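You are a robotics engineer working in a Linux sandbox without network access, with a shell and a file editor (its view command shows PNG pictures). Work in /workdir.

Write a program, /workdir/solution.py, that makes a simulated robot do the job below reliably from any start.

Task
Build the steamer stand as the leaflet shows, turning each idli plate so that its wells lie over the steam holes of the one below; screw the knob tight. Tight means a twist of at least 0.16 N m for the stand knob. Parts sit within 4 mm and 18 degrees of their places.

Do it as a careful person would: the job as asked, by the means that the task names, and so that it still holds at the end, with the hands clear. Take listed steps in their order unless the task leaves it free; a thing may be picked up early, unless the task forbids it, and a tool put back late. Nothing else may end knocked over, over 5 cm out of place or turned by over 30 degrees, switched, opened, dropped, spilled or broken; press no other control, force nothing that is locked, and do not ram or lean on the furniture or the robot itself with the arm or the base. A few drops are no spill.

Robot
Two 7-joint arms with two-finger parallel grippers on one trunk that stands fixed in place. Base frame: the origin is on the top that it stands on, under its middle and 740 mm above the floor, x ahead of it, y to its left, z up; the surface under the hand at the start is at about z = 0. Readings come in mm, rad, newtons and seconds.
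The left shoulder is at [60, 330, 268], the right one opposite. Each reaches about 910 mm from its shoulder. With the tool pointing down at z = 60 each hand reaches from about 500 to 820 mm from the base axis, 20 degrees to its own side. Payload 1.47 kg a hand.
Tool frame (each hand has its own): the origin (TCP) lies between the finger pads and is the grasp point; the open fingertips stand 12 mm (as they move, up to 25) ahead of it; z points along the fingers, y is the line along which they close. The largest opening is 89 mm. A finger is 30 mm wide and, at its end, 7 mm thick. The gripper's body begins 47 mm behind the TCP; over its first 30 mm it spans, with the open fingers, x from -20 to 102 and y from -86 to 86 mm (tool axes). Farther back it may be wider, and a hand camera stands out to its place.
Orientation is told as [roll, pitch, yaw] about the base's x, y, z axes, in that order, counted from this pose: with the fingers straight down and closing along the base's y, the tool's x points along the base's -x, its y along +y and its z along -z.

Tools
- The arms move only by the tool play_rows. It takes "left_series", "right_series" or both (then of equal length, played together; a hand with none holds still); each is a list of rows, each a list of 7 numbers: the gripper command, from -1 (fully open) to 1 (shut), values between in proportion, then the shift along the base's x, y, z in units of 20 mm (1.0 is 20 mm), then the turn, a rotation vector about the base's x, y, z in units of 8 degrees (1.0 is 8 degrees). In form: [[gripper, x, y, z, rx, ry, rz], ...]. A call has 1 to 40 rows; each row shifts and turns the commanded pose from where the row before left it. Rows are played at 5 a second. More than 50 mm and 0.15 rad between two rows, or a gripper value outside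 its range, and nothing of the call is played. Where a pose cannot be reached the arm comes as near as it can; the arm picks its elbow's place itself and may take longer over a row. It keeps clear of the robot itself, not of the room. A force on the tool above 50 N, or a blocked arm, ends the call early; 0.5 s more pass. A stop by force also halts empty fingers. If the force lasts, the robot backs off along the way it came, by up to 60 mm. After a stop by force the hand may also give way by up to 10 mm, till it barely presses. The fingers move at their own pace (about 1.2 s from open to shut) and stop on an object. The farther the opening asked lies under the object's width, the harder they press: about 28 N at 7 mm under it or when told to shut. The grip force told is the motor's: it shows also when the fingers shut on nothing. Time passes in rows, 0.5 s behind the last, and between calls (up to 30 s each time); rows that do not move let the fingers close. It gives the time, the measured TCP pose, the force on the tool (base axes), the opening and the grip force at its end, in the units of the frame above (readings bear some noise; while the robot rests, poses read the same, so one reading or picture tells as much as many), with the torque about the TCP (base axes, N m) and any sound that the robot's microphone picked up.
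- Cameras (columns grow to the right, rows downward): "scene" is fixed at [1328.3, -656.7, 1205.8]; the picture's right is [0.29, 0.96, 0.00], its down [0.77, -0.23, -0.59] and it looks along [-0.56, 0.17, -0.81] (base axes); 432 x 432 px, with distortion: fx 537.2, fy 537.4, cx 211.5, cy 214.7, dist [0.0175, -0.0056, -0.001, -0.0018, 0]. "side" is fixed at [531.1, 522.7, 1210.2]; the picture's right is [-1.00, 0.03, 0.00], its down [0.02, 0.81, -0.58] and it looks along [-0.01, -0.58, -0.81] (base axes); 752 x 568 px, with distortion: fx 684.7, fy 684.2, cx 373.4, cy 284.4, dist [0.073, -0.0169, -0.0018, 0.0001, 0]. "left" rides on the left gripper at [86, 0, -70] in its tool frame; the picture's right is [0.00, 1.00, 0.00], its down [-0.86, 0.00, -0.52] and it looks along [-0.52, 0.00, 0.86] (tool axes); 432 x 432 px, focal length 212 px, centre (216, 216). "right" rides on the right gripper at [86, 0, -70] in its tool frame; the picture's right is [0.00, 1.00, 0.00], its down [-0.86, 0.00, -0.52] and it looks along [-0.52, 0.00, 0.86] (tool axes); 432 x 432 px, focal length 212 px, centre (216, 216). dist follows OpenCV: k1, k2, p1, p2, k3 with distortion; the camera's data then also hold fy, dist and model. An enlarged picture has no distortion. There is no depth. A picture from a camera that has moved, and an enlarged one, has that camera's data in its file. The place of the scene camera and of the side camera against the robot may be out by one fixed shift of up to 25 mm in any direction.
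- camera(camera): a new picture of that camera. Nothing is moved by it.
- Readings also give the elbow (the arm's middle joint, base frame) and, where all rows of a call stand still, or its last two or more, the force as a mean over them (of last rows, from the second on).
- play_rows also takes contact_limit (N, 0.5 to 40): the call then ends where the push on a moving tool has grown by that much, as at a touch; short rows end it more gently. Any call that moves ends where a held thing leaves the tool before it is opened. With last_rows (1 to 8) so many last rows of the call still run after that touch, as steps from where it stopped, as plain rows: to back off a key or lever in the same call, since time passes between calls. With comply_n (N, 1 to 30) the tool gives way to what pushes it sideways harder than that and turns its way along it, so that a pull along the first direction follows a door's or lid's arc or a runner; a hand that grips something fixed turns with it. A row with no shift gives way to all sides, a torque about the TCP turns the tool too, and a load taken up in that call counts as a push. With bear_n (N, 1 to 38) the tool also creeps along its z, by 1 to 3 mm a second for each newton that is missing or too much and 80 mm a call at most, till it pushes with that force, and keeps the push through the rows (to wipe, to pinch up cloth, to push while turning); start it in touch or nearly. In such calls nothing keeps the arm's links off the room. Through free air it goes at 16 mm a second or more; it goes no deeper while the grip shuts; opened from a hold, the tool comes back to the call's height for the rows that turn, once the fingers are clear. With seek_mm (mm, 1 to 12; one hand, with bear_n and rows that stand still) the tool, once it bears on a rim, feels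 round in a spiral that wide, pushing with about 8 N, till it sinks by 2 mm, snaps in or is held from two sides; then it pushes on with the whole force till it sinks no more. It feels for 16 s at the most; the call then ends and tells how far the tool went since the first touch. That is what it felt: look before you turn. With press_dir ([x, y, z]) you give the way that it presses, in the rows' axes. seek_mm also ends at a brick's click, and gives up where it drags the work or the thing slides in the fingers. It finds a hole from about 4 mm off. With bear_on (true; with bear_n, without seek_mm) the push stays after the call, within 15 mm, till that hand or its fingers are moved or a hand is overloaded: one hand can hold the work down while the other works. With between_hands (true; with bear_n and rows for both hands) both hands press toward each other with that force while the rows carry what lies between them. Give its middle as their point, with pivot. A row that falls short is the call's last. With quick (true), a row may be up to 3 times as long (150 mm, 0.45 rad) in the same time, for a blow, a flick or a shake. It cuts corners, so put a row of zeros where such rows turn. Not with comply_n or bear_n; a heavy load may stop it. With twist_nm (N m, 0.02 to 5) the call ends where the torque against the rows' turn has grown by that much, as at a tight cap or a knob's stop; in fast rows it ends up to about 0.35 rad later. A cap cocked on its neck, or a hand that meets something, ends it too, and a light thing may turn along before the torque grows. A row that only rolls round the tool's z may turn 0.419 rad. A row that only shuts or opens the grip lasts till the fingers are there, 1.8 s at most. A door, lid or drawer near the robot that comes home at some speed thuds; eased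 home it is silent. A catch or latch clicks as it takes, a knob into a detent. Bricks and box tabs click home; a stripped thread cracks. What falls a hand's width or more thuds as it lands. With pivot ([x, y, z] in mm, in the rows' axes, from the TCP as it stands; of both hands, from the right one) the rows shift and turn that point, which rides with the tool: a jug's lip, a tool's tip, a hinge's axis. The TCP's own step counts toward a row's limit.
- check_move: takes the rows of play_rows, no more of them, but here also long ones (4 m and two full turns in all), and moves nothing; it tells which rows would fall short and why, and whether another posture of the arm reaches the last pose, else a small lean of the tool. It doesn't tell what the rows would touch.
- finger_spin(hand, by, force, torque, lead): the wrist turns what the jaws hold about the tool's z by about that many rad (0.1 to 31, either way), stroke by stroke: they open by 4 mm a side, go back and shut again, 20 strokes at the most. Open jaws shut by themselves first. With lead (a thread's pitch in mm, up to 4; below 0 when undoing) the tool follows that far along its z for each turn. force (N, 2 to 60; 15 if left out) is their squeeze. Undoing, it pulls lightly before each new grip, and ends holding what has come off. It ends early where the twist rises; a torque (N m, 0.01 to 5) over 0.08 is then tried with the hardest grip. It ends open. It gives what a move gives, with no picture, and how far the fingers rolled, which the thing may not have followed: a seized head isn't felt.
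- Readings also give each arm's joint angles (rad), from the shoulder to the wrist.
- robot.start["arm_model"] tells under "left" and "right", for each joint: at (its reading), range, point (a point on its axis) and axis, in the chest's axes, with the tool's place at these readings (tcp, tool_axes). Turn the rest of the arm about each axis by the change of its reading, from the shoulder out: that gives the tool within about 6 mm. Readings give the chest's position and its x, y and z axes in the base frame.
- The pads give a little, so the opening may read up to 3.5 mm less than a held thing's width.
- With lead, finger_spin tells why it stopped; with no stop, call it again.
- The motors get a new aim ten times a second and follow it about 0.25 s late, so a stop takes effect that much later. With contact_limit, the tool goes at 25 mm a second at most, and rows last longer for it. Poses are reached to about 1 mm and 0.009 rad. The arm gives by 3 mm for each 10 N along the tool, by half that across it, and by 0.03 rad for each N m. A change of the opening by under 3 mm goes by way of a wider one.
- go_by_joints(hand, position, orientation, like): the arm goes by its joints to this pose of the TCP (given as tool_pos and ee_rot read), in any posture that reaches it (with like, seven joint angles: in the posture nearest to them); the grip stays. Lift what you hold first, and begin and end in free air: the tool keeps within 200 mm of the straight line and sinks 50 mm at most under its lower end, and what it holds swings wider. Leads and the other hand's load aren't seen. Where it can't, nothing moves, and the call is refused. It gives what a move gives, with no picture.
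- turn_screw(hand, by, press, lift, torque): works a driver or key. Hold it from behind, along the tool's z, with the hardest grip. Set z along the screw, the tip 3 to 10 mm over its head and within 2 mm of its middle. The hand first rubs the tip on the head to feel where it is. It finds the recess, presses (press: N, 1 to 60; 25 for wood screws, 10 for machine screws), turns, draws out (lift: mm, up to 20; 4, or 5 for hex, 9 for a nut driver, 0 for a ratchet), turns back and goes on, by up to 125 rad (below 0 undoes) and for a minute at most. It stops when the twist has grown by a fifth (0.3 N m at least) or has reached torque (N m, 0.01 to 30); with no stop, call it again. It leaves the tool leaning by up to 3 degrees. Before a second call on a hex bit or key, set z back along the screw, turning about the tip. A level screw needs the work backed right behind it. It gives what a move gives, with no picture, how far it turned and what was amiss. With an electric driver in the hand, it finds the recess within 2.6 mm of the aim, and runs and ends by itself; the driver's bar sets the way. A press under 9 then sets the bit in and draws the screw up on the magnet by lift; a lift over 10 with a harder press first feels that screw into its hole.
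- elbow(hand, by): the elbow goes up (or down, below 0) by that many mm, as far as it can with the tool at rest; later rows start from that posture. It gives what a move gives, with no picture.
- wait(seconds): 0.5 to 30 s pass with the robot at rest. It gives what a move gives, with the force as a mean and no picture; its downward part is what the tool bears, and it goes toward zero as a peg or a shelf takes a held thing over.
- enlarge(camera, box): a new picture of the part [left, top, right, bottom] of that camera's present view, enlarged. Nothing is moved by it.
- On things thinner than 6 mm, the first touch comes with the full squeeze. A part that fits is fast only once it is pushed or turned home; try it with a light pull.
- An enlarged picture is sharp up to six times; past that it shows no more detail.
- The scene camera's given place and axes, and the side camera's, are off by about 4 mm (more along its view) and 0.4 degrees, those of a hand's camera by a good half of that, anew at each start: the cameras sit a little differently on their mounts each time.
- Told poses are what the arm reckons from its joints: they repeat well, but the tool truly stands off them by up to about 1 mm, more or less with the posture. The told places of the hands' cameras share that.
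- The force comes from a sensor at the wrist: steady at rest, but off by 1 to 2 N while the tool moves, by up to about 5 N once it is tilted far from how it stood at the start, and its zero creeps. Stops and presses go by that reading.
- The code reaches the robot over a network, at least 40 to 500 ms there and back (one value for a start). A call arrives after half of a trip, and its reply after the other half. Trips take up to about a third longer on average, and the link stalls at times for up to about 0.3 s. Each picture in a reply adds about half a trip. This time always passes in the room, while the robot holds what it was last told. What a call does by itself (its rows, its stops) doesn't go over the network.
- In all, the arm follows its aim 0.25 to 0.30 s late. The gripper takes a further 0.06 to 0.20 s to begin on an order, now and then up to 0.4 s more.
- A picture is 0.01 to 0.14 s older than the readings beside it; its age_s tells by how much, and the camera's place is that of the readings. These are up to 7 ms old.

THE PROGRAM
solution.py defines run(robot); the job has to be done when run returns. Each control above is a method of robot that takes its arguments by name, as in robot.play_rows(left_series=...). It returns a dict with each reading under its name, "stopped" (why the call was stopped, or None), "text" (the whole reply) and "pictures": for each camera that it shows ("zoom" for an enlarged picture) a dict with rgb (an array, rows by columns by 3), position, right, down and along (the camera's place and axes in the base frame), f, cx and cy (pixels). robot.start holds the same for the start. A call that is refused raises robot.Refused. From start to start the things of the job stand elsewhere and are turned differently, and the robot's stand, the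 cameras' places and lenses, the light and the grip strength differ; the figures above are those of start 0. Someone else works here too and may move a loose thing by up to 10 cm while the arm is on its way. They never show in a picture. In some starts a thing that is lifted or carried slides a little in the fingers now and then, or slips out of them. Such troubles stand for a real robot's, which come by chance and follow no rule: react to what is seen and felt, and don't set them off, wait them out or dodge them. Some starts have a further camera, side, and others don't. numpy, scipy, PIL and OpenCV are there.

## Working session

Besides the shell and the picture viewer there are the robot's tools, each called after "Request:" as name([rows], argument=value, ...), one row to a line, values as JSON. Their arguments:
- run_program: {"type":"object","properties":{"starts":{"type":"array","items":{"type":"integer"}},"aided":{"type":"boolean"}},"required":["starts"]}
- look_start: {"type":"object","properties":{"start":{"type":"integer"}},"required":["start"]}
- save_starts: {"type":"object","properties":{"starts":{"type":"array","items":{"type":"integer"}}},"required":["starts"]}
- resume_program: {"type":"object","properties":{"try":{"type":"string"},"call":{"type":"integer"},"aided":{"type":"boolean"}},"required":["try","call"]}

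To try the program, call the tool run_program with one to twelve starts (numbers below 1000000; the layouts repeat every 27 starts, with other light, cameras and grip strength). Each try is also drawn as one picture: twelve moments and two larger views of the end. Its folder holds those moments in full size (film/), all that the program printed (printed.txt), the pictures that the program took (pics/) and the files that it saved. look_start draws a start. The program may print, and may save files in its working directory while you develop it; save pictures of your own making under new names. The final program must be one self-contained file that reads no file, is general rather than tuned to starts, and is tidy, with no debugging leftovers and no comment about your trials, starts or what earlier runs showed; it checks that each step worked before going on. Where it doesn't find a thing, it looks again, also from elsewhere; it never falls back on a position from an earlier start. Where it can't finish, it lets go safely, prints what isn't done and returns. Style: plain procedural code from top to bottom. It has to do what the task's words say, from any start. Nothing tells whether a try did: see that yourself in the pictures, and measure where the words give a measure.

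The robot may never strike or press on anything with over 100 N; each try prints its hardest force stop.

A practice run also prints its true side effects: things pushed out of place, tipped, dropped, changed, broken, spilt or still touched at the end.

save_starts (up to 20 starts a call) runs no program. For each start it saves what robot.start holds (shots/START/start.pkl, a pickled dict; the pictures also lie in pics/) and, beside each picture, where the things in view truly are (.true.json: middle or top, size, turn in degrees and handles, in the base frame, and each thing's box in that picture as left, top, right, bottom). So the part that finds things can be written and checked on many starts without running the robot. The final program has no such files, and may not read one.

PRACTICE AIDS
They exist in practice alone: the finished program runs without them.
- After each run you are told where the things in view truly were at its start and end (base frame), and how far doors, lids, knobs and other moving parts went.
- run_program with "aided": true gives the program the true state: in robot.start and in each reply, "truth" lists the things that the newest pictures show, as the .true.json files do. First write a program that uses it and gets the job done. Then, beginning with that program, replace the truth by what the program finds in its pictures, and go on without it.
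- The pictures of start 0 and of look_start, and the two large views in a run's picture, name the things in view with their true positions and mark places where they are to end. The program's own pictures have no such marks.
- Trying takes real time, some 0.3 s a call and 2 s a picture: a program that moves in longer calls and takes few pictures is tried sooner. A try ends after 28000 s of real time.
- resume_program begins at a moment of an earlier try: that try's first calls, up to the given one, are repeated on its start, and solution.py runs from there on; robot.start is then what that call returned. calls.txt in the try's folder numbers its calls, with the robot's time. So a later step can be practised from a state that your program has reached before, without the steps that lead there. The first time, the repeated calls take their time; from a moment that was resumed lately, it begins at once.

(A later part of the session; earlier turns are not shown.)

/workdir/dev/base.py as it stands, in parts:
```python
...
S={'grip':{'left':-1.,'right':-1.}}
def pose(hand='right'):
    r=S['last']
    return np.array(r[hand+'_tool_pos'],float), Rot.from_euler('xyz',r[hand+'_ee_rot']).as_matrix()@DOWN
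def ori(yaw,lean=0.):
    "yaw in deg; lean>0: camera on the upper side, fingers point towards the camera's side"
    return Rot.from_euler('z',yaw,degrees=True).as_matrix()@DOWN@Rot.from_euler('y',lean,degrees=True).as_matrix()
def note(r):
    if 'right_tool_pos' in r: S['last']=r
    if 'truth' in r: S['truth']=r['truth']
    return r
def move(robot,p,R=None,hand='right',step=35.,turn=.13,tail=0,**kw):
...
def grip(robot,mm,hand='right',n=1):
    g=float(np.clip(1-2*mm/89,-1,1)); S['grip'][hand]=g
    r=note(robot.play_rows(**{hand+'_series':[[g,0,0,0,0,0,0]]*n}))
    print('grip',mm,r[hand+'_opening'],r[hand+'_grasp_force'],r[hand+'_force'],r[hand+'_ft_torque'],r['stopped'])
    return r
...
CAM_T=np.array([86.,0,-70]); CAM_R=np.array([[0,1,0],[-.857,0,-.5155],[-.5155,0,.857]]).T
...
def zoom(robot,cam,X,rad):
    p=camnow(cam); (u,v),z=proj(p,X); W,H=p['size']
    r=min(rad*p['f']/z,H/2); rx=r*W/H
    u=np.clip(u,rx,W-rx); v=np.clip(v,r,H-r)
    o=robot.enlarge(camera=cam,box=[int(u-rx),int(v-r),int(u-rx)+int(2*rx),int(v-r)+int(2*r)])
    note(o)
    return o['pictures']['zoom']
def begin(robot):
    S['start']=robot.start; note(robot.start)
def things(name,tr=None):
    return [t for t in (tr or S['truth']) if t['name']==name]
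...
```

```bash
cd /workdir && cut -c1-700 runs/004_start1/printed.txt | head -48
cat > dev/sheet.py <<'E'
import sys,glob
from PIL import Image,ImageDraw
# usage: sheet.py out cols cell files...
out,cols,cell=sys.argv[1],int(sys.argv[2]),int(sys.argv[3]); fs=sys.argv[4:]
rows=(len(fs)+cols-1)//cols
W=Image.new('RGB',(cols*cell,rows*cell))
for i,f in enumerate(fs):
    im=Image.open(f).convert('RGB'); k=cell/max(im.size); im=im.resize((int(im.size[0]*k),int(im.size[1]*k)),Image.LANCZOS)
    ImageDraw.Draw(im).text((2,2),f.split('/')[-1][:-4],fill=(255,0,0))
    W.paste(im,(cell*(i%cols),cell*(i//cols)))
W.save('/workdir/view/'+out+'.png')
E
cd runs/004_start1/pics; python3 /workdir/dev/sheet.py a 3 480 0{03,04,26,27,30,31,33,34,38}_zoom.png; python3 /workdir/dev/sheet.py b 3 500 0{15,16,19,20,37,40}_zoom.png
```

```text
move left [400 200 330] err [0.2 0.4 0.2] 0.06 F [0.1, 0.0, 0.2] None t 2.2
clock: 2.2
left_tool_pos: [400.2, 200.4, 330.2]
left_ee_rot: [-0.001, 0.0, 0.002]
left_force: [0.1, 0.0, 0.2]
left_ft_torque: [-0.01, 0.01, 0.0]
left_opening: 88.8
left_grasp_force: 0.0
left_joint angles: [0.415, -0.389, -0.042, 2.131, -0.016, 1.4, -2.761]
left_elbow: [3.1, 356.9, 559.1]
right_tool_pos: [400.2, -500.6, 328.3]
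right_ee_rot: [0.0, 0.002, 0.0]
right_force: [0.3, 0.4, -0.1]
right_ft_torque: [-0.05, 0.05, 0.0]
right_opening: 88.8
right_grasp_force: 0.0
right_joint angles: [-1.063, -0.386, 0.49, 2.084, 0.18, 1.407, 2.506]
right_elbow: [49.0, -258.9, 557.1]
left joints allow a turn about the tool's z of: [0.349, -6.283]
chest position: [-0.0, -0.1, 268.1]
chest axes: [[1.0, 0.0001, 0.0], [-0.0001, 1.0, 0.0], [0.0, 0.0, 1.0]] ['stopped', 'text', 'clock', 'left_tool_pos', 'left_ee_rot', 'left_force', 'left_ft_torque', 'left_opening', 'left_grasp_force', 'left_joint angles', 'left_elbow', 'right_tool_pos', 'right_ee_rot', 'right_force', 'right_ft_torque', 'right_opening', 'right_grasp_force', 'right_joint angles', 'right_elbow', "left joints allow a turn about the tool's z of", 'chest position', 'chest axes', 'truth', 'pictures'] []
move right [ 498.2 -357.   269. ] err [-0.  -0.3  0.2] 0.11 F [0.4, 0.3, -0.2] None t 4.1
clock: 4.1
left_tool_pos: [400.4, 199.8, 330.2]
left_ee_rot: [0.0, 0.0, 0.002]
left_force: [-0.5, 0.1, 0.1]
left_ft_torque: [-0.02, -0.06, 0.0]
left_opening: 88.8
left_grasp_force: 0.1
left_joint angles: [0.415, -0.387, -0.042, 2.129, -0.016, 1.401, -2.759]
left_elbow: [4.1, 357.1, 558.9]
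right_tool_pos: [498.2, -357.3, 269.2]
right_ee_rot: [-0.001, -0.522, 0.0]
right_force: [0.4, 0.3, -0.2]
right_ft_torque: [-0.04, 0.01, -0.05]
right_opening: 88.8
right_grasp_force: 0.0
right_joint angles: [-0.782, -0.581, 0.665, 2.529, 0.689, 0.651, 2.567]
right_elbow: [-6.9, -218.0, 536.0]
right joints allow a turn about the tool's z of: [0.698, -6.283]
chest position: [-0.0, -0.1, 268.1]
chest axes: [[1.0, 0.0, 0.0], [0.0, 1.0, 0.0], [0.0, 0.0, 1.0]]
{'stopped': None, 'text': 'right hand would fall short: row 1 (row 1: the arm is stretched; short by 126.0 mm and 0.0 rad; no clear posture reaches the last pose from here)', 'right hand would fall short': 'row 1 (row 1: the arm is stretched; short by 126.0 mm and 0.0 rad; no clear posture reaches the last pose from here)', 'truth': [{'name': 'steamer stand', 'centre': [520.0, -357.0, 107.0], 'size': [124.0, 124.0, 214.0], 'yaw': 135.0, 'tilt': 0, 'foot_top_z': [0.0, 214.0]}, {'name': 'dhokla pan', 'centre': [844.0, -521.0, 23.0], 'size': [140.0, 140.0, 22.0], 'yaw': -79.0, 'tilt': 0, 'foot_top_z': [12.0, 34.0]}, {'name': 'short spacer', 'centre': [727.0, -340.0, 19.0], 'size': [18.0, 18.0, 
move right [ 498.2 -357.3  349.2] err [-0.7  0.2 -0.2] 0.13 F [0.0, 0.7, -0.1] None t 6.0
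grip 70 69.9 0.0 [0.3, 0.6, -0.3] [-0.08, -0.02, -0.08] None
grip 50 50.0 0.1 [0.2, 0.3, -0.4] [-0.04, -0.03, -0.06] None
grip 30 30.0 0.1 [0.6, 0.5, -0.6] [-0.08, 0.01, -0.08] None
grip 10 10.0 0.0 [0.5, 0.3, -0.7] [-0.05, -0.02, -0.06] None
```

View /workdir/view/a.png

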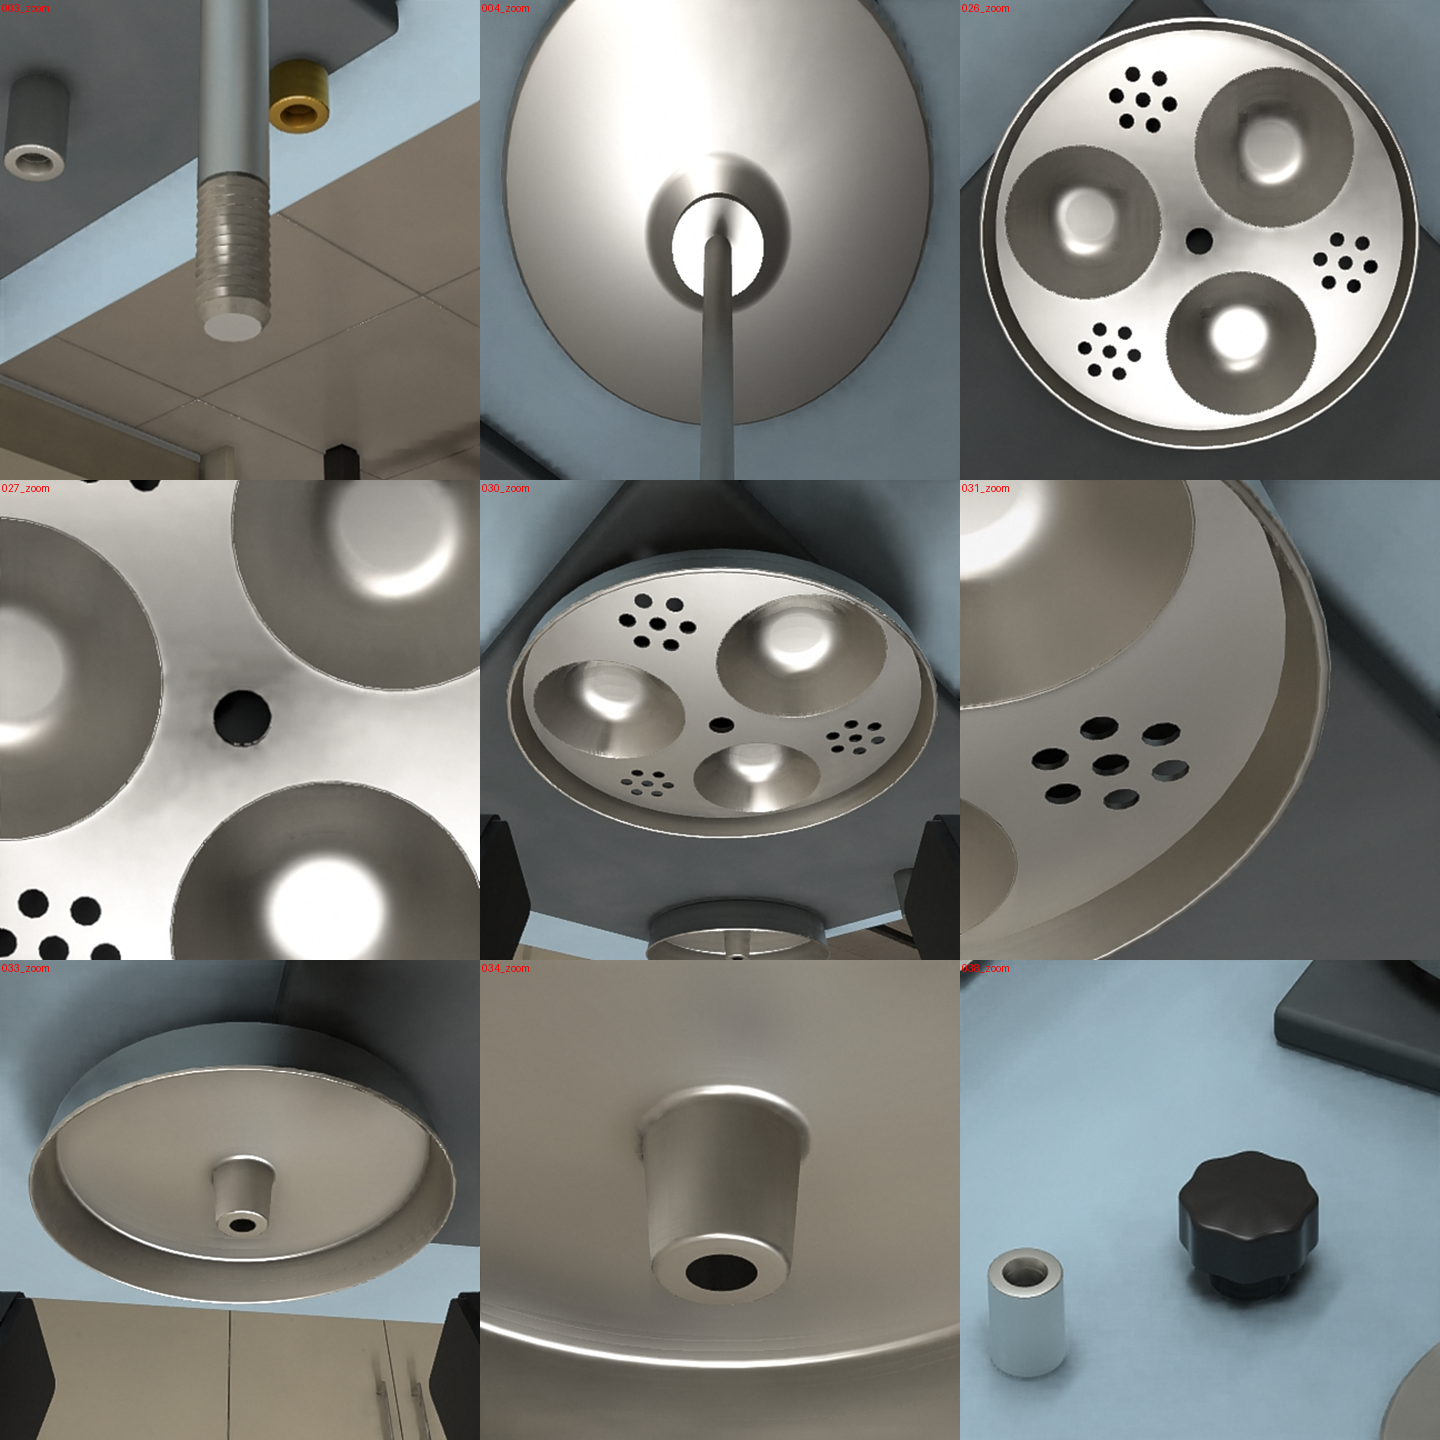

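View /workdir/view/b.png

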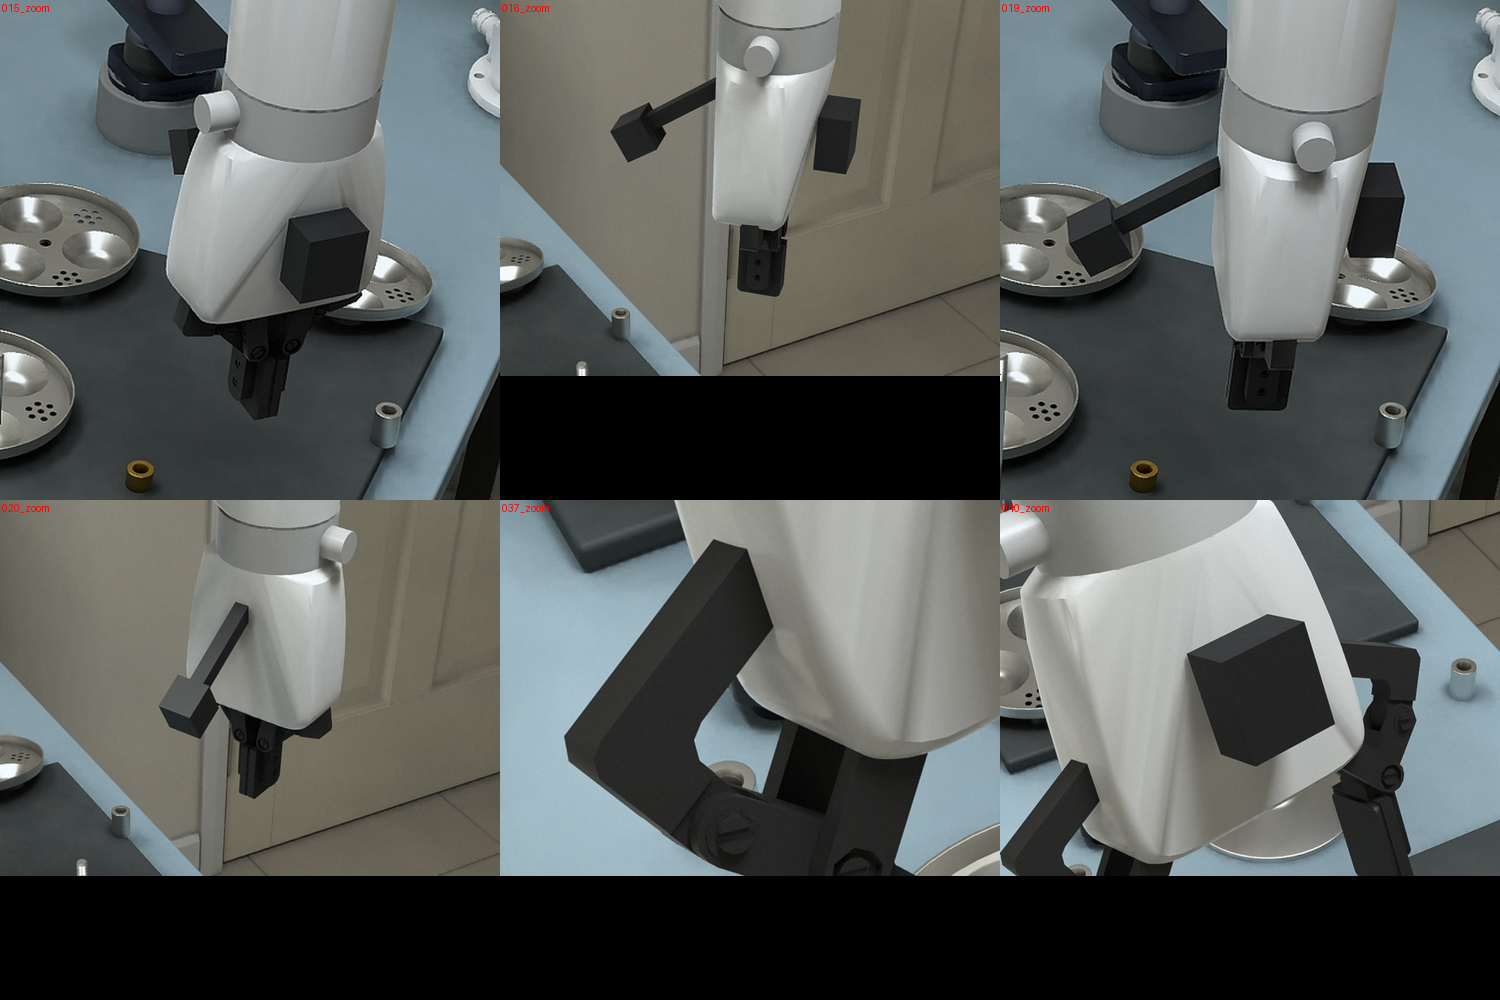

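```bash
cd /workdir && cat > dev/util.py <<'E'
import numpy as np,cv2,json,glob
from PIL import Image
def load(f):
    f=f[:-4] if f.endswith('.png') else f
    d=json.load(open(f+'.json'))
    for k in('position','right','down','along'): d[k]=np.array(d[k],float)
    d['rgb']=np.array(Image.open(f+'.png').convert('RGB')); return d
def proj(p,X):
    d=np.asarray(X,float)-p['position']; z=d@p['along']
    return np.stack([p['cx']+p['f']*(d@p['right'])/z,p['cy']+p['f']*(d@p['down'])/z],-1)
def ray(p,u,v):
    d=p['along']+p['right']*(u-p['cx'])/p['f']+p['down']*(v-p['cy'])/p['f']; return d/np.linalg.norm(d)
def ortho(p,O,A,B,ar,br,k,grid=0):
    a=np.arange(ar[0],ar[1],1/k); b=np.arange(br[0],br[1],1/k)
    X=np.array(O,float)+a[None,:,None]*np.array(A)+b[:,None,None]*np.array(B)
    uv=proj(p,X).astype(np.float32)
    im=cv2.remap(p['rgb'],uv[...,0],uv[...,1],cv2.INTER_CUBIC)
    if grid:
        o=im.copy()
        for x in range(int(np.ceil(ar[0]/grid))*grid,int(ar[1]),grid):
            c=int((x-ar[0])*k); cv2.line(o,(c,0),(c,9999),(255,0,0),1); cv2.putText(im,str(x),(c,10),0,.33,(255,255,0));cv2.putText(o,str(x),(c,10),0,.33,(255,255,0))
        for x in range(int(np.ceil(br[0]/grid))*grid,int(br[1]),grid):
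            c=int((x-br[0])*k); cv2.line(o,(0,c),(9999,c),(255,0,0),1); cv2.putText(im,str(x),(0,c),0,.33,(255,255,0));cv2.putText(o,str(x),(0,c),0,.33,(255,255,0))
        im=cv2.addWeighted(im,.7,o,.3,0)
    return im
def save(im,n): Image.fromarray(np.clip(im,0,255).astype(np.uint8)).save(f'/workdir/view/{n}.png')
def tile(ims,cols):
    h=max(i.shape[0] for i in ims); w=max(i.shape[1] for i in ims)
    W=np.zeros((h*((len(ims)+cols-1)//cols),w*cols,3),np.uint8)
    for k,i in enumerate(ims):
        if i.ndim==2: i=np.dstack([i]*3)
        W[h*(k//cols):h*(k//cols)+i.shape[0],w*(k%cols):w*(k%cols)+i.shape[1]]=np.clip(i,0,255)
    return W
E
cd dev; python3 - <<'E'
from util import *
r='../runs/004_start1/pics/'
a=ortho(load(r+'016_zoom'),[621.2,-250.4,250.7],[-1,0,0],[0,0,-1],(-80,120),(-200,40),3,10)
b=ortho(load(r+'015_zoom'),[621.2,-250.4,250.7],[0,1,0],[0,0,-1],(-90,90),(-200,40),3,10)
save(np.hstack([a,b]),'a')
# triangulate
def tri(obs):
    A=np.zeros((3,3));b=np.zeros(3)
    for n,u,v in obs:
        p=load(r+n+'_zoom'); d=ray(p,u*.9,v*.9); M=np.eye(3)-np.outer(d,d); A+=M;b+=M@p['position']
    return np.linalg.solve(A,b)
c=tri([('026',239,241),('030',241.5,245)]);print(c)
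a=ortho(load(r+'026_zoom'),c,[1,0,0],[0,-1,0],(-80,80),(-80,80),4.5,10)
b=ortho(load(r+'030_zoom'),c,[1,0,0],[0,-1,0],(-80,90),(-80,80),4.5,10)
save(np.hstack([a,b]),'b')
for n in('003','027','034'):print({k:v for k,v in load(r+n+'_zoom').items() if k!='rgb'})
E
```

```text
[ 569.74433596 -532.28211756   26.42455648]
{'position': array([ 389.4, -356.8,  286.5]), 'right': array([-7.e-04,  1.e+00, -1.e-03]), 'down': array([0.4827, 0.0012, 0.8758]), 'along': array([ 8.758e-01,  2.000e-04, -4.827e-01]), 'f': 1310.1, 'cx': 216.0, 'cy': 308.6, 'age_s': 0.046}
{'position': array([ 526.6, -532.5,  249.5]), 'right': array([5.0e-04, 1.0e+00, 3.3e-03]), 'down': array([ 0.9815, -0.001 ,  0.1916]), 'along': array([ 0.1916,  0.0032, -0.9815]), 'f': 1310.1, 'cx': 222.2, 'cy': 216.0, 'age_s': 0.027}
{'position': array([ 563.1, -655.5,  123.5]), 'right': array([0.5725, 0.82  , 0.0041]), 'down': array([ 0.4556, -0.3222,  0.8299]), 'along': array([ 0.6817, -0.4732, -0.558 ]), 'f': 1222.8, 'cx': 230.4, 'cy': 224.6, 'age_s': 0.027}
```

View /workdir/view/a.png

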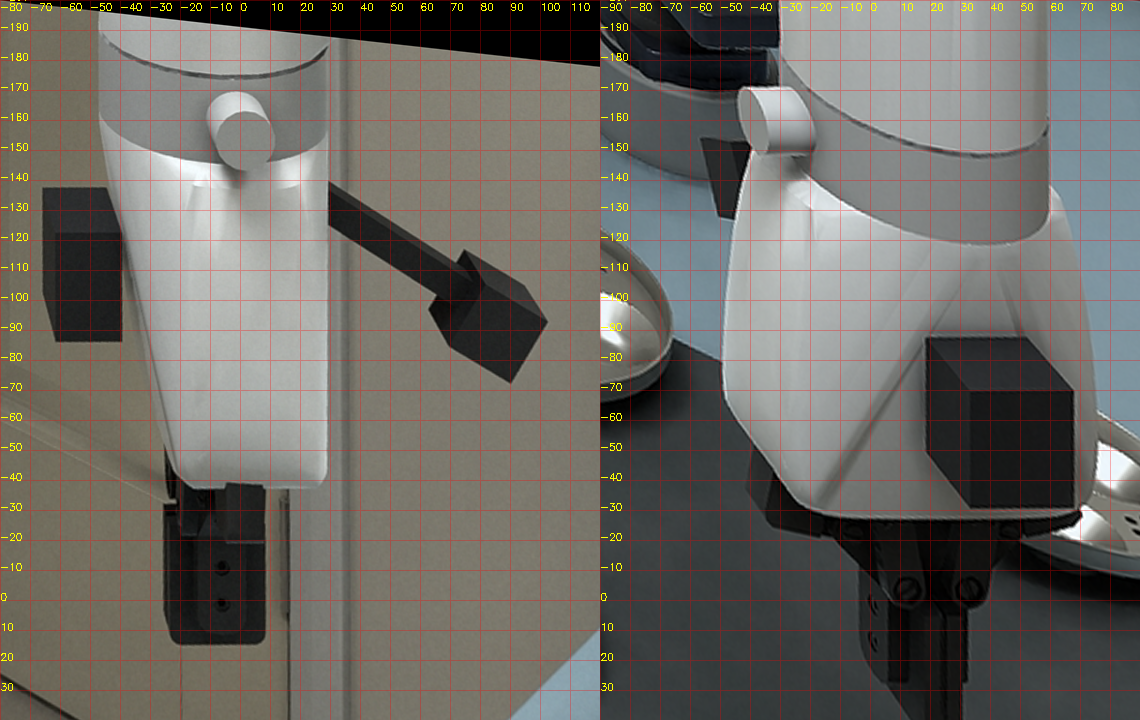

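View /workdir/view/b.png

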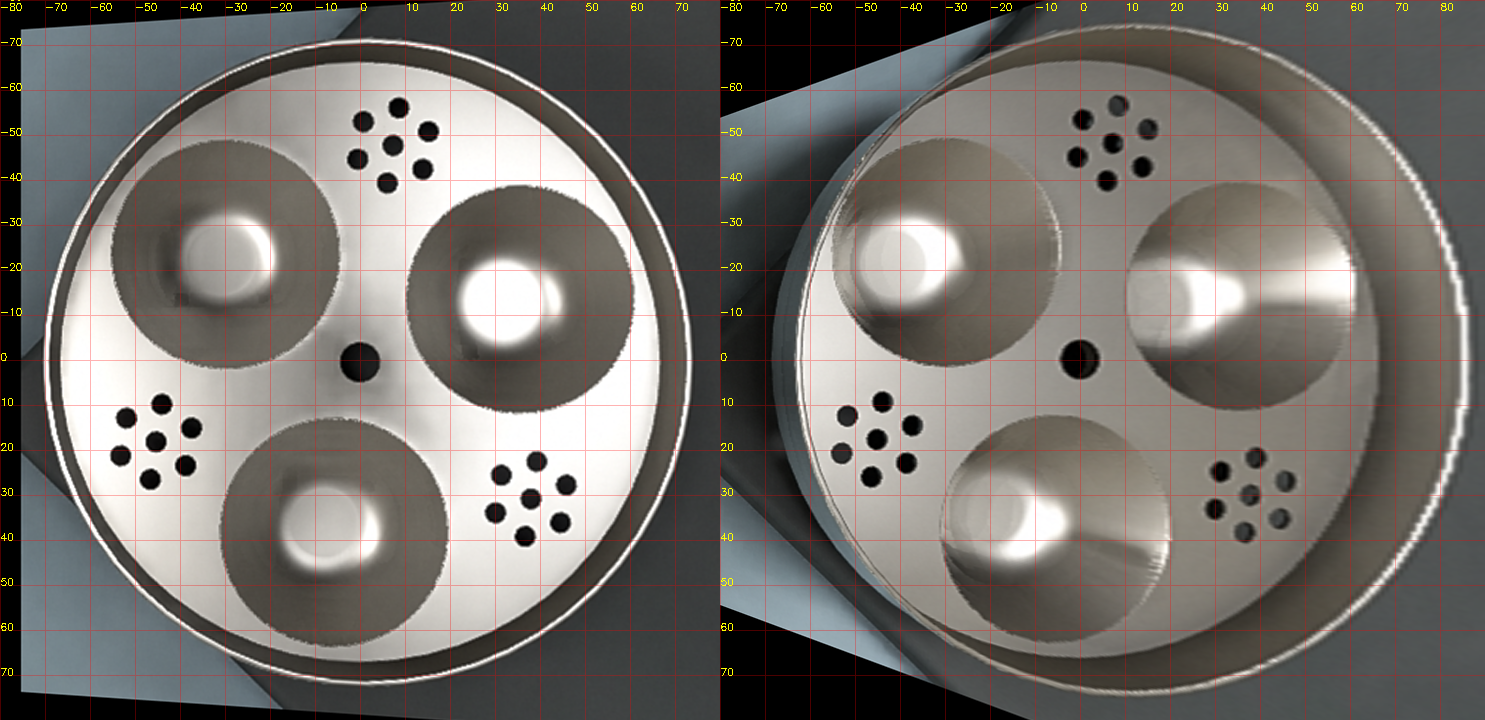

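```bash
cd /workdir
cat > dev/e2.py <<'E'
def near(name,X):
    t=min(things(name),key=lambda t:np.linalg.norm(np.array(t['centre'])-X)); return t
def tell(name,X):
    if things(name):
        t=near(name,X); print('  TRUE',name,t['centre'],t['yaw'],t['tilt'],t['foot_top_z'],'tcp',pose()[0]); return np.array(t['centre'])
def run(robot):
    begin(robot); tr=robot.start['truth']
    st=np.array(things('steamer stand',tr)[0]['centre']); tip=st+[0,0,107]
    r=move(robot,[400,200,330],hand='left')
    I=np.array(things('idli plate',tr)[0]['centre'])
    R=ori(90)
    g=I-R[:,1]*67.3; g[2]=52.5
    move(robot,[600,-500,330],R); grip(robot,22)
    move(robot,g+[0,0,30],R); zoom(robot,'right',I,90)
    move(robot,g,R,step=5,contact_limit=5)
    grip(robot,0); zoom(robot,'right',I,90); tell('idli plate',I)
    move(robot,g+[0,0,60],R,step=15)
    zoom(robot,'right',I+[0,0,60],90); c=tell('idli plate',I+[0,0,60])
    print(robot.wait(seconds=2)['right_force'])
    zoom(robot,'scene',c,100)
    move(robot,g+[0,0,220],R,step=20)
    move(robot,pose()[0]+[st[0]-I[0],st[1]-I[1],0],R,step=20)
    zoom(robot,'right',tip+[0,0,30],90); c=tell('idli plate',tip)
    p=pose()[0]+[st[0]-c[0],st[1]-c[1],-15]
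    move(robot,p,R,step=5);move(robot,p,R,step=5)
    zoom(robot,'right',tip+[0,0,15],25); c=tell('idli plate',tip)
    move(robot,p-[0,0,30],R,step=2,contact_limit=2.5)
    zoom(robot,'right',tip,25); c=tell('idli plate',tip); tell('steamer stand',tip)
    if not S['last']['stopped']:
        move(robot,p-[0,0,215],R,step=5,contact_limit=3)
        zoom(robot,'right',st-[0,0,80],90); c=tell('idli plate',st); tell('steamer stand',tip)
        zoom(robot,'scene',st,130);zoom(robot,'side',st,130)
        grip(robot,14)
        move(robot,p+[0,0,10],R,step=15)
        zoom(robot,'right',st-[0,0,80],90); c=tell('idli plate',st); tell('steamer stand',tip)
        L=np.array([619,-218,13.])
        R=ori(40,-38); G=np.array([5,0,16.])
        move(robot,[600,-230,300],R); grip(robot,36)
        g=L+[0,0,5]-R@G
        move(robot,g+[0,0,40],R); zoom(robot,'right',L,30)
        move(robot,g,R,step=5,contact_limit=5); zoom(robot,'right',L,25)
        grip(robot,0)
        move(robot,g+[0,0,225],R); zoom(robot,'right',L+[0,0,225],25); c=tell('long spacer',L+[0,0,225])
        p=pose()[0]+[st[0]-c[0],st[1]-c[1],0]
        move(robot,p,R);move(robot,p,R); zoom(robot,'right',tip+[0,0,15],30); c=tell('long spacer',tip)
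        r=move(robot,p-[0,0,25],R,step=2,contact_limit=2.5)
        if not r['stopped']: move(robot,p-[0,0,185],R,step=5,contact_limit=3)
        zoom(robot,'right',pose()[0]+R@G,30); c=tell('long spacer',st); tell('steamer stand',tip)
        zoom(robot,'scene',st,130);zoom(robot,'side',st,130)
        r=grip(robot,30); print(r['text'][-300:])
E
cat dev/base.py dev/e2.py > solution.py
```

```text
(no output)
```

Request:
run_program(starts=[1], aided=true)

```text
start 1: the program ran to its end; ended at 65 s after 44 calls; force stops 0; side effects: none; picture: runs/005_start1/film.png
truly, at the start (base frame, mm): steamer stand middle [520.0, -357.0, 107.0], turned 135.0 degrees; dhokla pan middle [844.0, -521.0, 23.0], turned -79.0 degrees; short spacer middle [727.0, -340.0, 19.0], turned -135.0 degrees; dhokla pan middle [685.0, -741.0, 23.0], turned -39.0 degrees; long spacer middle [734.0, -417.0, 25.0], turned -165.0 degrees; idli plate middle [570.0, -532.0, 24.0], turned 141.0 degrees; long spacer middle [435.0, -481.0, 13.0], turned -167.0 degrees; idli plate middle [327.0, -291.0, 24.0], turned -8.0 degrees; long spacer middle [619.0, -218.0, 13.0], turned -14.0 degrees; idli plate middle [169.0, -170.0, 24.0], turned 56.0 degrees; long spacer middle [445.0, -36.0, 25.0], turned -142.0 degrees; idli plate middle [274.0, 16.0, 21.0], turned -136.0 degrees; short spacer middle [435.0, -213.0, 19.0], turned 71.0 degrees; stand knob middle [425.0, -422.0, 13.0], turned -89.0 degrees; steamer stand leaflet middle [308.0, -636.0, 133.0], turned 127.0 degrees; plate board middle [343.0, -159.0, 6.0], turned 135.0 degrees
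truly, at the end (base frame, mm): steamer stand middle [520.0, -357.0, 107.0], turned 135.0 degrees; dhokla pan middle [844.0, -521.0, 23.0], turned -79.0 degrees; short spacer middle [727.0, -340.0, 19.0], turned -135.0 degrees; dhokla pan middle [685.0, -741.0, 23.0], turned -39.0 degrees; long spacer middle [734.0, -417.0, 25.0], turned -165.0 degrees; idli plate middle [520.0, -358.0, 18.0], turned 142.0 degrees; long spacer middle [435.0, -481.0, 13.0], turned -167.0 degrees; idli plate middle [327.0, -291.0, 24.0], turned -8.0 degrees; long spacer middle [520.0, -357.0, 34.0], turned -40.0 degrees; idli plate middle [169.0, -170.0, 24.0], turned 56.0 degrees; long spacer middle [445.0, -36.0, 25.0], turned -142.0 degrees; idli plate middle [274.0, 16.0, 21.0], turned -136.0 degrees; short spacer middle [435.0, -213.0, 19.0], turned 71.0 degrees; stand knob middle [425.0, -422.0, 13.0], turned -89.0 degrees; pan board middle [710.0, -540.0, 6.0], turned 135.0 degrees; plate board middle [343.0, -159.0, 6.0], turned 135.0 degrees
cp [ 587.7 -356.3  227.5]
  TRUE steamer stand [520.0, -357.0, 107.0] 135.0 0 [0.0, 214.0] tcp [ 587.7 -356.3  227.5]
move right [ 587.2 -356.4   42.4] err [0.4 0.  2.4] 0.38 F [-0.2, 0.6, 0.2] stopped in row 38 (right hand): the force on the tool changed by as much as was asked; the commanded pose now lies on the row's line, as far along as the tool got t 38.6
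  TRUE idli plate [520.0, -357.0, 19.0] 142.0 2 [4.0, 33.0] tcp [ 587.6 -356.4   44.8]
  TRUE steamer stand [520.0, -357.0, 107.0] 135.0 0 [0.0, 214.0] tcp [ 587.6 -356.4   44.8]
grip 14 14.0 0.1 [0.3, 0.1, 0.2] [-0.03, -0.01, 0.0] None
move right [ 587.2 -356.4  267.4] err [-0.1 -0.3  0.9] 0.37 F [0.1, 0.3, 0.4] None t 44.1
  TRUE idli plate [520.0, -357.0, 18.0] 142.0 2 [3.0, 33.0] tcp [ 587.1 -356.7  268.3]
  TRUE steamer stand [520.0, -357.0, 107.0] 135.0 0 [0.0, 214.0] tcp [ 587.1 -356.7  268.3]
move right [ 600 -230  300] err [0.3 0.6 0. ] 0.53 F [0.3, 1.1, -0.2] None t 46.8
grip 36 35.9 0.1 [0.4, 0.9, -0.1] [-0.11, 0.0, -0.07] None
move right [ 614.5 -221.8   73.7] err [-0.2  0.2  0.6] 0.27 F [0.0, 0.2, 0.0] None t 50.2
move right [ 614.5 -221.8   33.7] err [-0.2  0.2  0. ] 0.53 F [0.3, 0.0, 0.3] None t 52.9
grip 0 17.6 28.0 [0.2, 1.0, 0.4] [-0.11, 0.05, -0.09] None
move right [ 614.5 -221.8  258.7] err [ 0.4 -0.1  0.2] 0.15 F [0.4, 1.1, -0.4] None t 56.9
  TRUE long spacer [620.0, -217.0, 240.0] -15.0 0 [227.0, 253.0] tcp [ 614.9 -221.9  258.9]
move right [ 514.9 -361.9  258.9] err [-0.9  0.5 -0.3] 0.25 F [0.7, 0.5, -0.4] None t 58.8
move right [ 514.9 -361.9  258.9] err [ 0.3 -0.6  0.7] 0.54 F [0.6, 0.6, -0.3] None t 59.7
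  TRUE long spacer [521.0, -358.0, 240.0] -14.0 0 [227.0, 253.0] tcp [ 515.2 -362.5  259.6]
move right [ 514.9 -361.9  233.9] err [0.7 0.  9.4] 0.43 F [-0.4, 1.2, -0.6] stopped in row 10 (right hand): the force on the tool changed by as much as was asked; the commanded pose now lies on the row's line, as far along as the tool got t 62.6
  TRUE long spacer [521.0, -357.0, 224.0] -14.0 0 [211.0, 237.0] tcp [ 515.6 -361.9  243.3]
  TRUE steamer stand [520.0, -357.0, 107.0] 135.0 0 [0.0, 214.0] tcp [ 515.6 -361.9  243.3]
grip 30 29.7 0.0 [0.3, 0.7, -0.4] [-0.06, -0.03, -0.06] None
grasp_force: 0.0
right_joint angles: [-0.761, -0.307, 0.466, 2.426, 0.986, 0.846, 1.525]
right_elbow: [44.9, -283.0, 561.9]
right joints allow a turn about the tool's z of: [1.571, -4.712]
chest position: [-0.0, -0.1, 268.1]
chest axes: [[1.0, 0.0, 0.0], [0.0, 1.0, 0.0], [0.0, 0.0, 1.0]]
heard: thud
```

```bash
cd /workdir; cd runs/005_start1; cut -c1-260 printed.txt | head -30; python3 ../../dev/sheet.py a 5 320 pics/*zoom.png
```

```text
move left [400 200 330] err [ 0.2  0.  -0.2] 0.13 F [0.2, 0.0, 0.1] None t 2.1
move right [ 600 -500  330] err [ 0.4  1.2 -0.1] 0.32 F [-0.1, 0.7, -0.5] None t 5.3
grip 22 21.9 0.1 [0.3, 0.3, -0.2] [-0.04, 0.04, 0.0] None
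move right [ 637.3 -532.    82.5] err [-0.1  0.1 -0.3] 0.44 F [0.0, 0.2, -0.4] None t 9.4
move right [ 637.3 -532.    52.5] err [-0.2  0.3 -0.1] 0.35 F [0.3, 0.2, 0.0] None t 11.6
grip 0 4.3 26.5 [0.0, 0.4, -0.3] [-0.02, -0.01, -0.01] None
  TRUE idli plate [570.0, -532.0, 24.0] 142.0 0 [12.0, 36.0] tcp [ 636.9 -531.6   52.1]
move right [ 637.3 -532.   112.5] err [ 0.9 -0.3  0.6] 0.24 F [-0.3, -0.1, -1.3] None t 15.2
  TRUE idli plate [571.0, -533.0, 84.0] 142.0 1 [70.0, 97.0] tcp [ 638.2 -532.3  113.1]
[-0.2, 0.1, -1.3]
move right [ 637.3 -532.   272.5] err [-0.6 -0.5 -0.1] 0.32 F [0.0, 0.2, -1.3] None t 20.7
move right [ 586.7 -357.5  272.4] err [-0.5  0.1  0. ] 0.4 F [-0.4, 0.5, -0.9] None t 23.4
  TRUE idli plate [519.0, -358.0, 242.0] 142.0 2 [227.0, 256.0] tcp [ 586.2 -357.4  272.4]
move right [ 587.2 -356.4  257.4] err [ 0.1 -0.3 -0.2] 0.4 F [0.2, 0.4, -1.0] None t 25.1
move right [ 587.2 -356.4  257.4] err [ 0.3 -0.2 -0.2] 0.34 F [0.6, 0.2, -0.9] None t 25.9
  TRUE idli plate [520.0, -357.0, 227.0] 142.0 1 [213.0, 241.0] tcp [ 587.5 -356.6  257.2]
move right [ 587.2 -356.4  227.4] err [0.5 0.1 0.1] 0.32 F [-0.5, 0.3, -0.5] None t 29.9
  TRUE idli plate [521.0, -357.0, 197.0] 142.0 2 [183.0, 212.0] tcp [ 587.7 -356.3  227.5]
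  TRUE steamer stand [520.0, -357.0, 107.0] 135.0 0 [0.0, 214.0] tcp [ 587.7 -356.3  227.5]
move right [ 587.2 -356.4   42.4] err [0.4 0.  2.4] 0.38 F [-0.2, 0.6, 0.2] stopped in row 38 (right hand): the force on the tool changed by as much as was asked; the commanded pose now lies on the row's line, as far along as the tool got t 38.6
  TRUE idli plate [520.0, -357.0, 19.0] 142.0 2 [4.0, 33.0] tcp [ 587.6 -356.4   44.8]
  TRUE steamer stand [520.0, -357.0, 107.0] 135.0 0 [0.0, 214.0] tcp [ 587.6 -356.4   44.8]
grip 14 14.0 0.1 [0.3, 0.1, 0.2] [-0.03, -0.01, 0.0] None
move right [ 587.2 -356.4  267.4] err [-0.1 -0.3  0.9] 0.37 F [0.1, 0.3, 0.4] None t 44.1
  TRUE idli plate [520.0, -357.0, 18.0] 142.0 2 [3.0, 33.0] tcp [ 587.1 -356.7  268.3]
  TRUE steamer stand [520.0, -357.0, 107.0] 135.0 0 [0.0, 214.0] tcp [ 587.1 -356.7  268.3]
move right [ 600 -230  300] err [0.3 0.6 0. ] 0.53 F [0.3, 1.1, -0.2] None t 46.8
grip 36 35.9 0.1 [0.4, 0.9, -0.1] [-0.11, 0.0, -0.07] None
move right [ 614.5 -221.8   73.7] err [-0.2  0.2  0.6] 0.27 F [0.0, 0.2, 0.0] None t 50.2
move right [ 614.5 -221.8   33.7] err [-0.2  0.2  0. ] 0.53 F [0.3, 0.0, 0.3] None t 52.9
```

View /workdir/view/a.png

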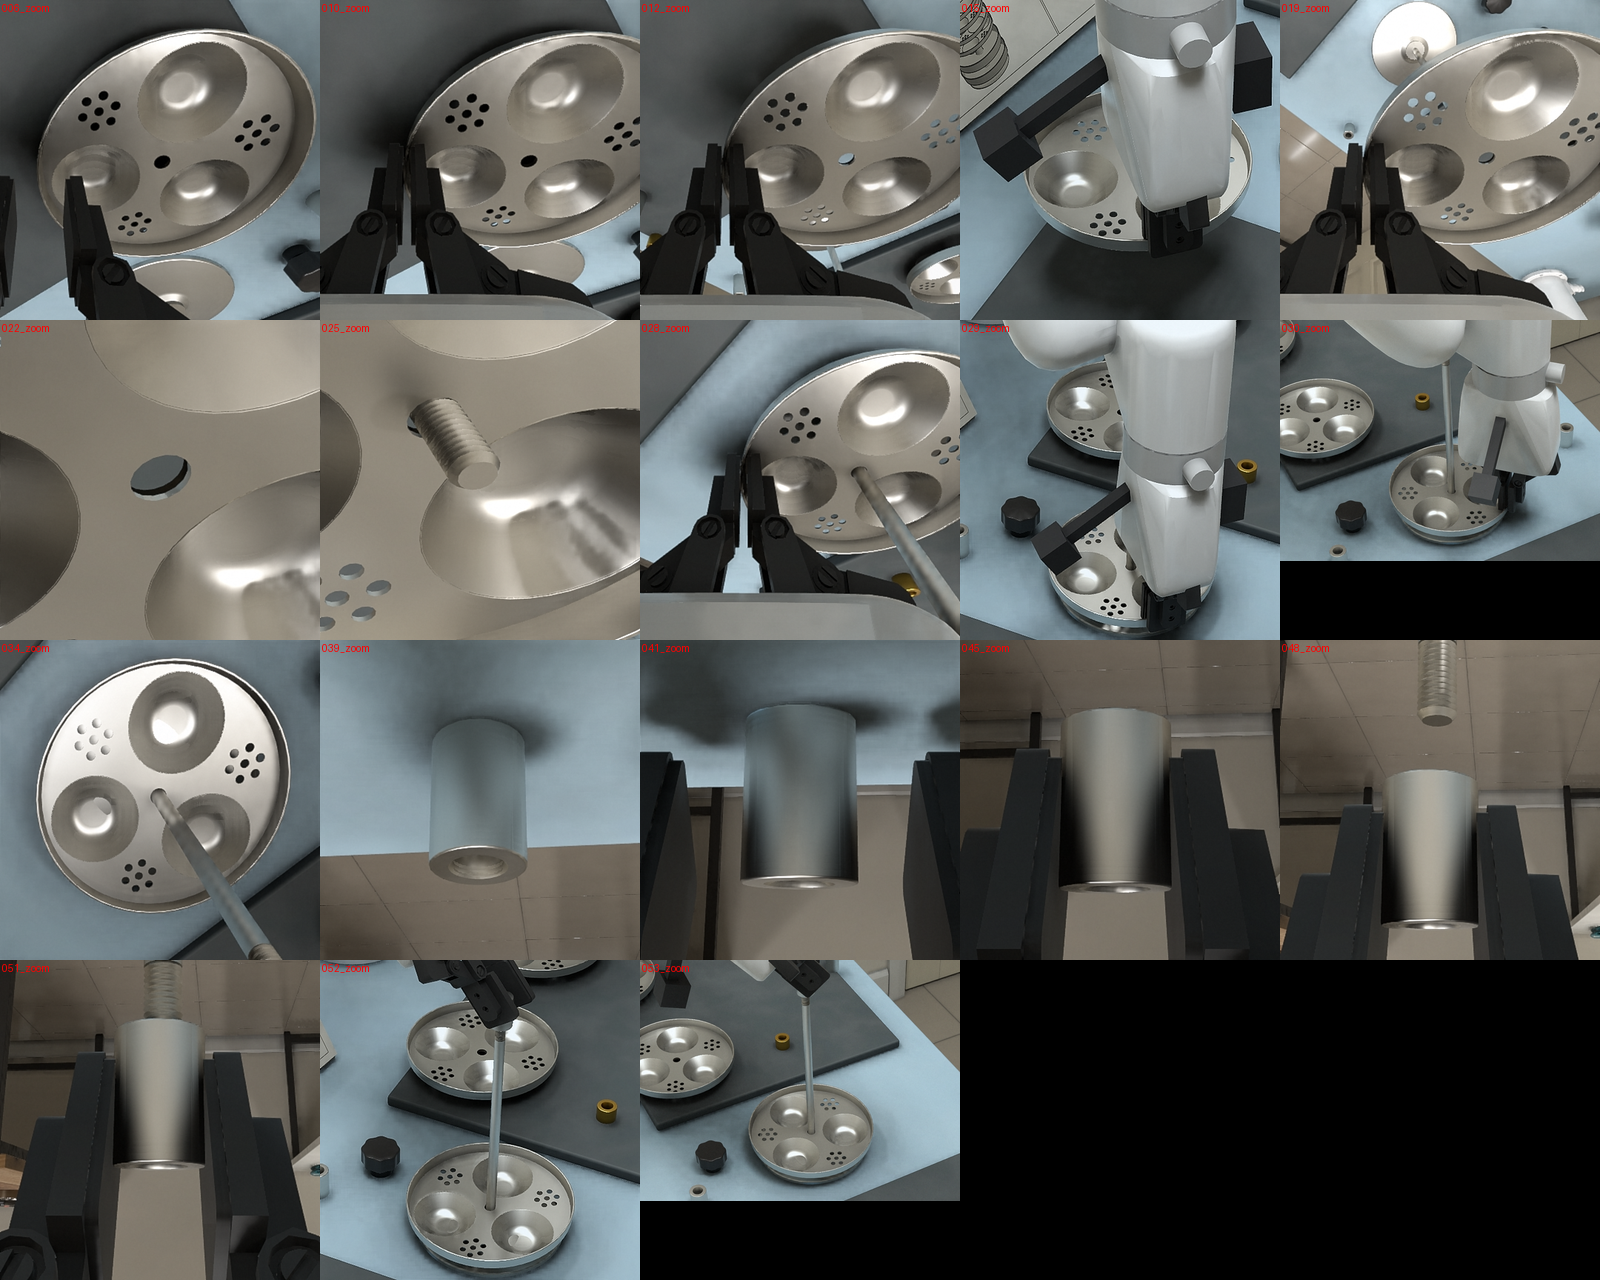

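```bash
cd /workdir
cat > dev/e3.py <<'E'
LOG=[]
def mv(robot,targets,tail=0):
    "targets: hand->(p,yaw,lean); tracks the commanded pose"
    n=1
    for h,(p,y,l) in targets.items():
        p0,y0,l0=S['cmd'][h]
        n=max(n,int(np.ceil(max(np.linalg.norm(np.array(p)-p0)/45,np.hypot(y-y0,l-l0)/8))))
    ser={}
    for h,(p,y,l) in targets.items():
        p0,y0,l0=S['cmd'][h]; rows=[]
        for i in range(n):
            Ra=ori(y0+(y-y0)*i/n,l0+(l-l0)*i/n);Rb=ori(y0+(y-y0)*(i+1)/n,l0+(l-l0)*(i+1)/n)
            rows.append([S['grip'][h],*((np.array(p)-p0)/n/20).tolist(),*(Rot.from_matrix(Rb@Ra.T).as_rotvec(degrees=True)/8).tolist()])
        ser[h+'_series']=rows+[[S['grip'][h],0,0,0,0,0,0]]*tail; S['cmd'][h]=(np.array(p,float),y,l)
    r=note(robot.play_rows(**ser)); rec('move',r)
    if r['stopped']: print(r['stopped'])
def rec(k,r,extra=None):
    LOG.append((k,S['cmd']['right'],{a:b for a,b in r.items() if a not in('pictures','truth','arm_model')},r.get('pictures',{}).get('zoom') or r.get('pictures',{}).get('right'),extra))
def zz(robot,X,rad,k):
    p=zoom(robot,'right',X,rad); LOG.append((k,S['cmd']['right'],{},p,X))
def polar(r,a,z): return np.array([60+r*np.cos(np.radians(a)),-330+r*np.sin(np.radians(a)),z])
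def run(robot):
    import time; t0=time.time()
    begin(robot); tr=robot.start['truth']
    S['cmd']={h:(pose(h)[0],0,0) for h in('left','right')}; rec('start',robot.start)
    st=np.array(things('steamer stand',tr)[0]['centre']); tip=st+[0,0,107]
    p=pose()[0]; l=pose('left')[0]
    mv(robot,{'right':([p[0],p[1],380],0,0),'left':([l[0],l[1]+80,340],0,0)})
    first=True
    for r,a,lean,tg in((430,-22,46,[(520,-32),(790,-38),(790,-18),(520,-3)]),(430,25,46,[(790,2),(790,22),(520,26),(520,55)]),(230,70,20,[(230,70)]),(300,10,20,[(300,28),(300,-15)])):
        R=ori(a+180,lean); t={'right':(polar(r,a,480)-R@CAM_T,a+180,lean)}
        if first: t['left']=([380,380,340],0,0); first=False
        mv(robot,t)
        rec('wide',robot.camera(camera='right'))
        for rr,aa in tg: zz(robot,polar(rr,aa,20),190,'tile')
    for yaw,lean,dist,off in((190,5,150,0),(270,-10,150,30),(180,35,260,-40),(100,-5,140,-30),(30,-25,140,0),(30,-25,250,60)):
        R=ori(yaw,lean); c=tip-R@CAM_R[:,2]*dist+R[:,1]*off
        mv(robot,{'right':(c-R@CAM_T,yaw,lean)})
        zz(robot,tip,26,'tip')
        if dist==140:
            rec('wait',robot.wait(seconds=.5));zz(robot,tip,26,'tip2')
    pickle.dump((LOG,tr,robot.start['arm_model']),open('log.pkl','wb'))
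    print(t0,time.time())
E
cat dev/base.py dev/e3.py > solution.py
```

```text
(no output)
```

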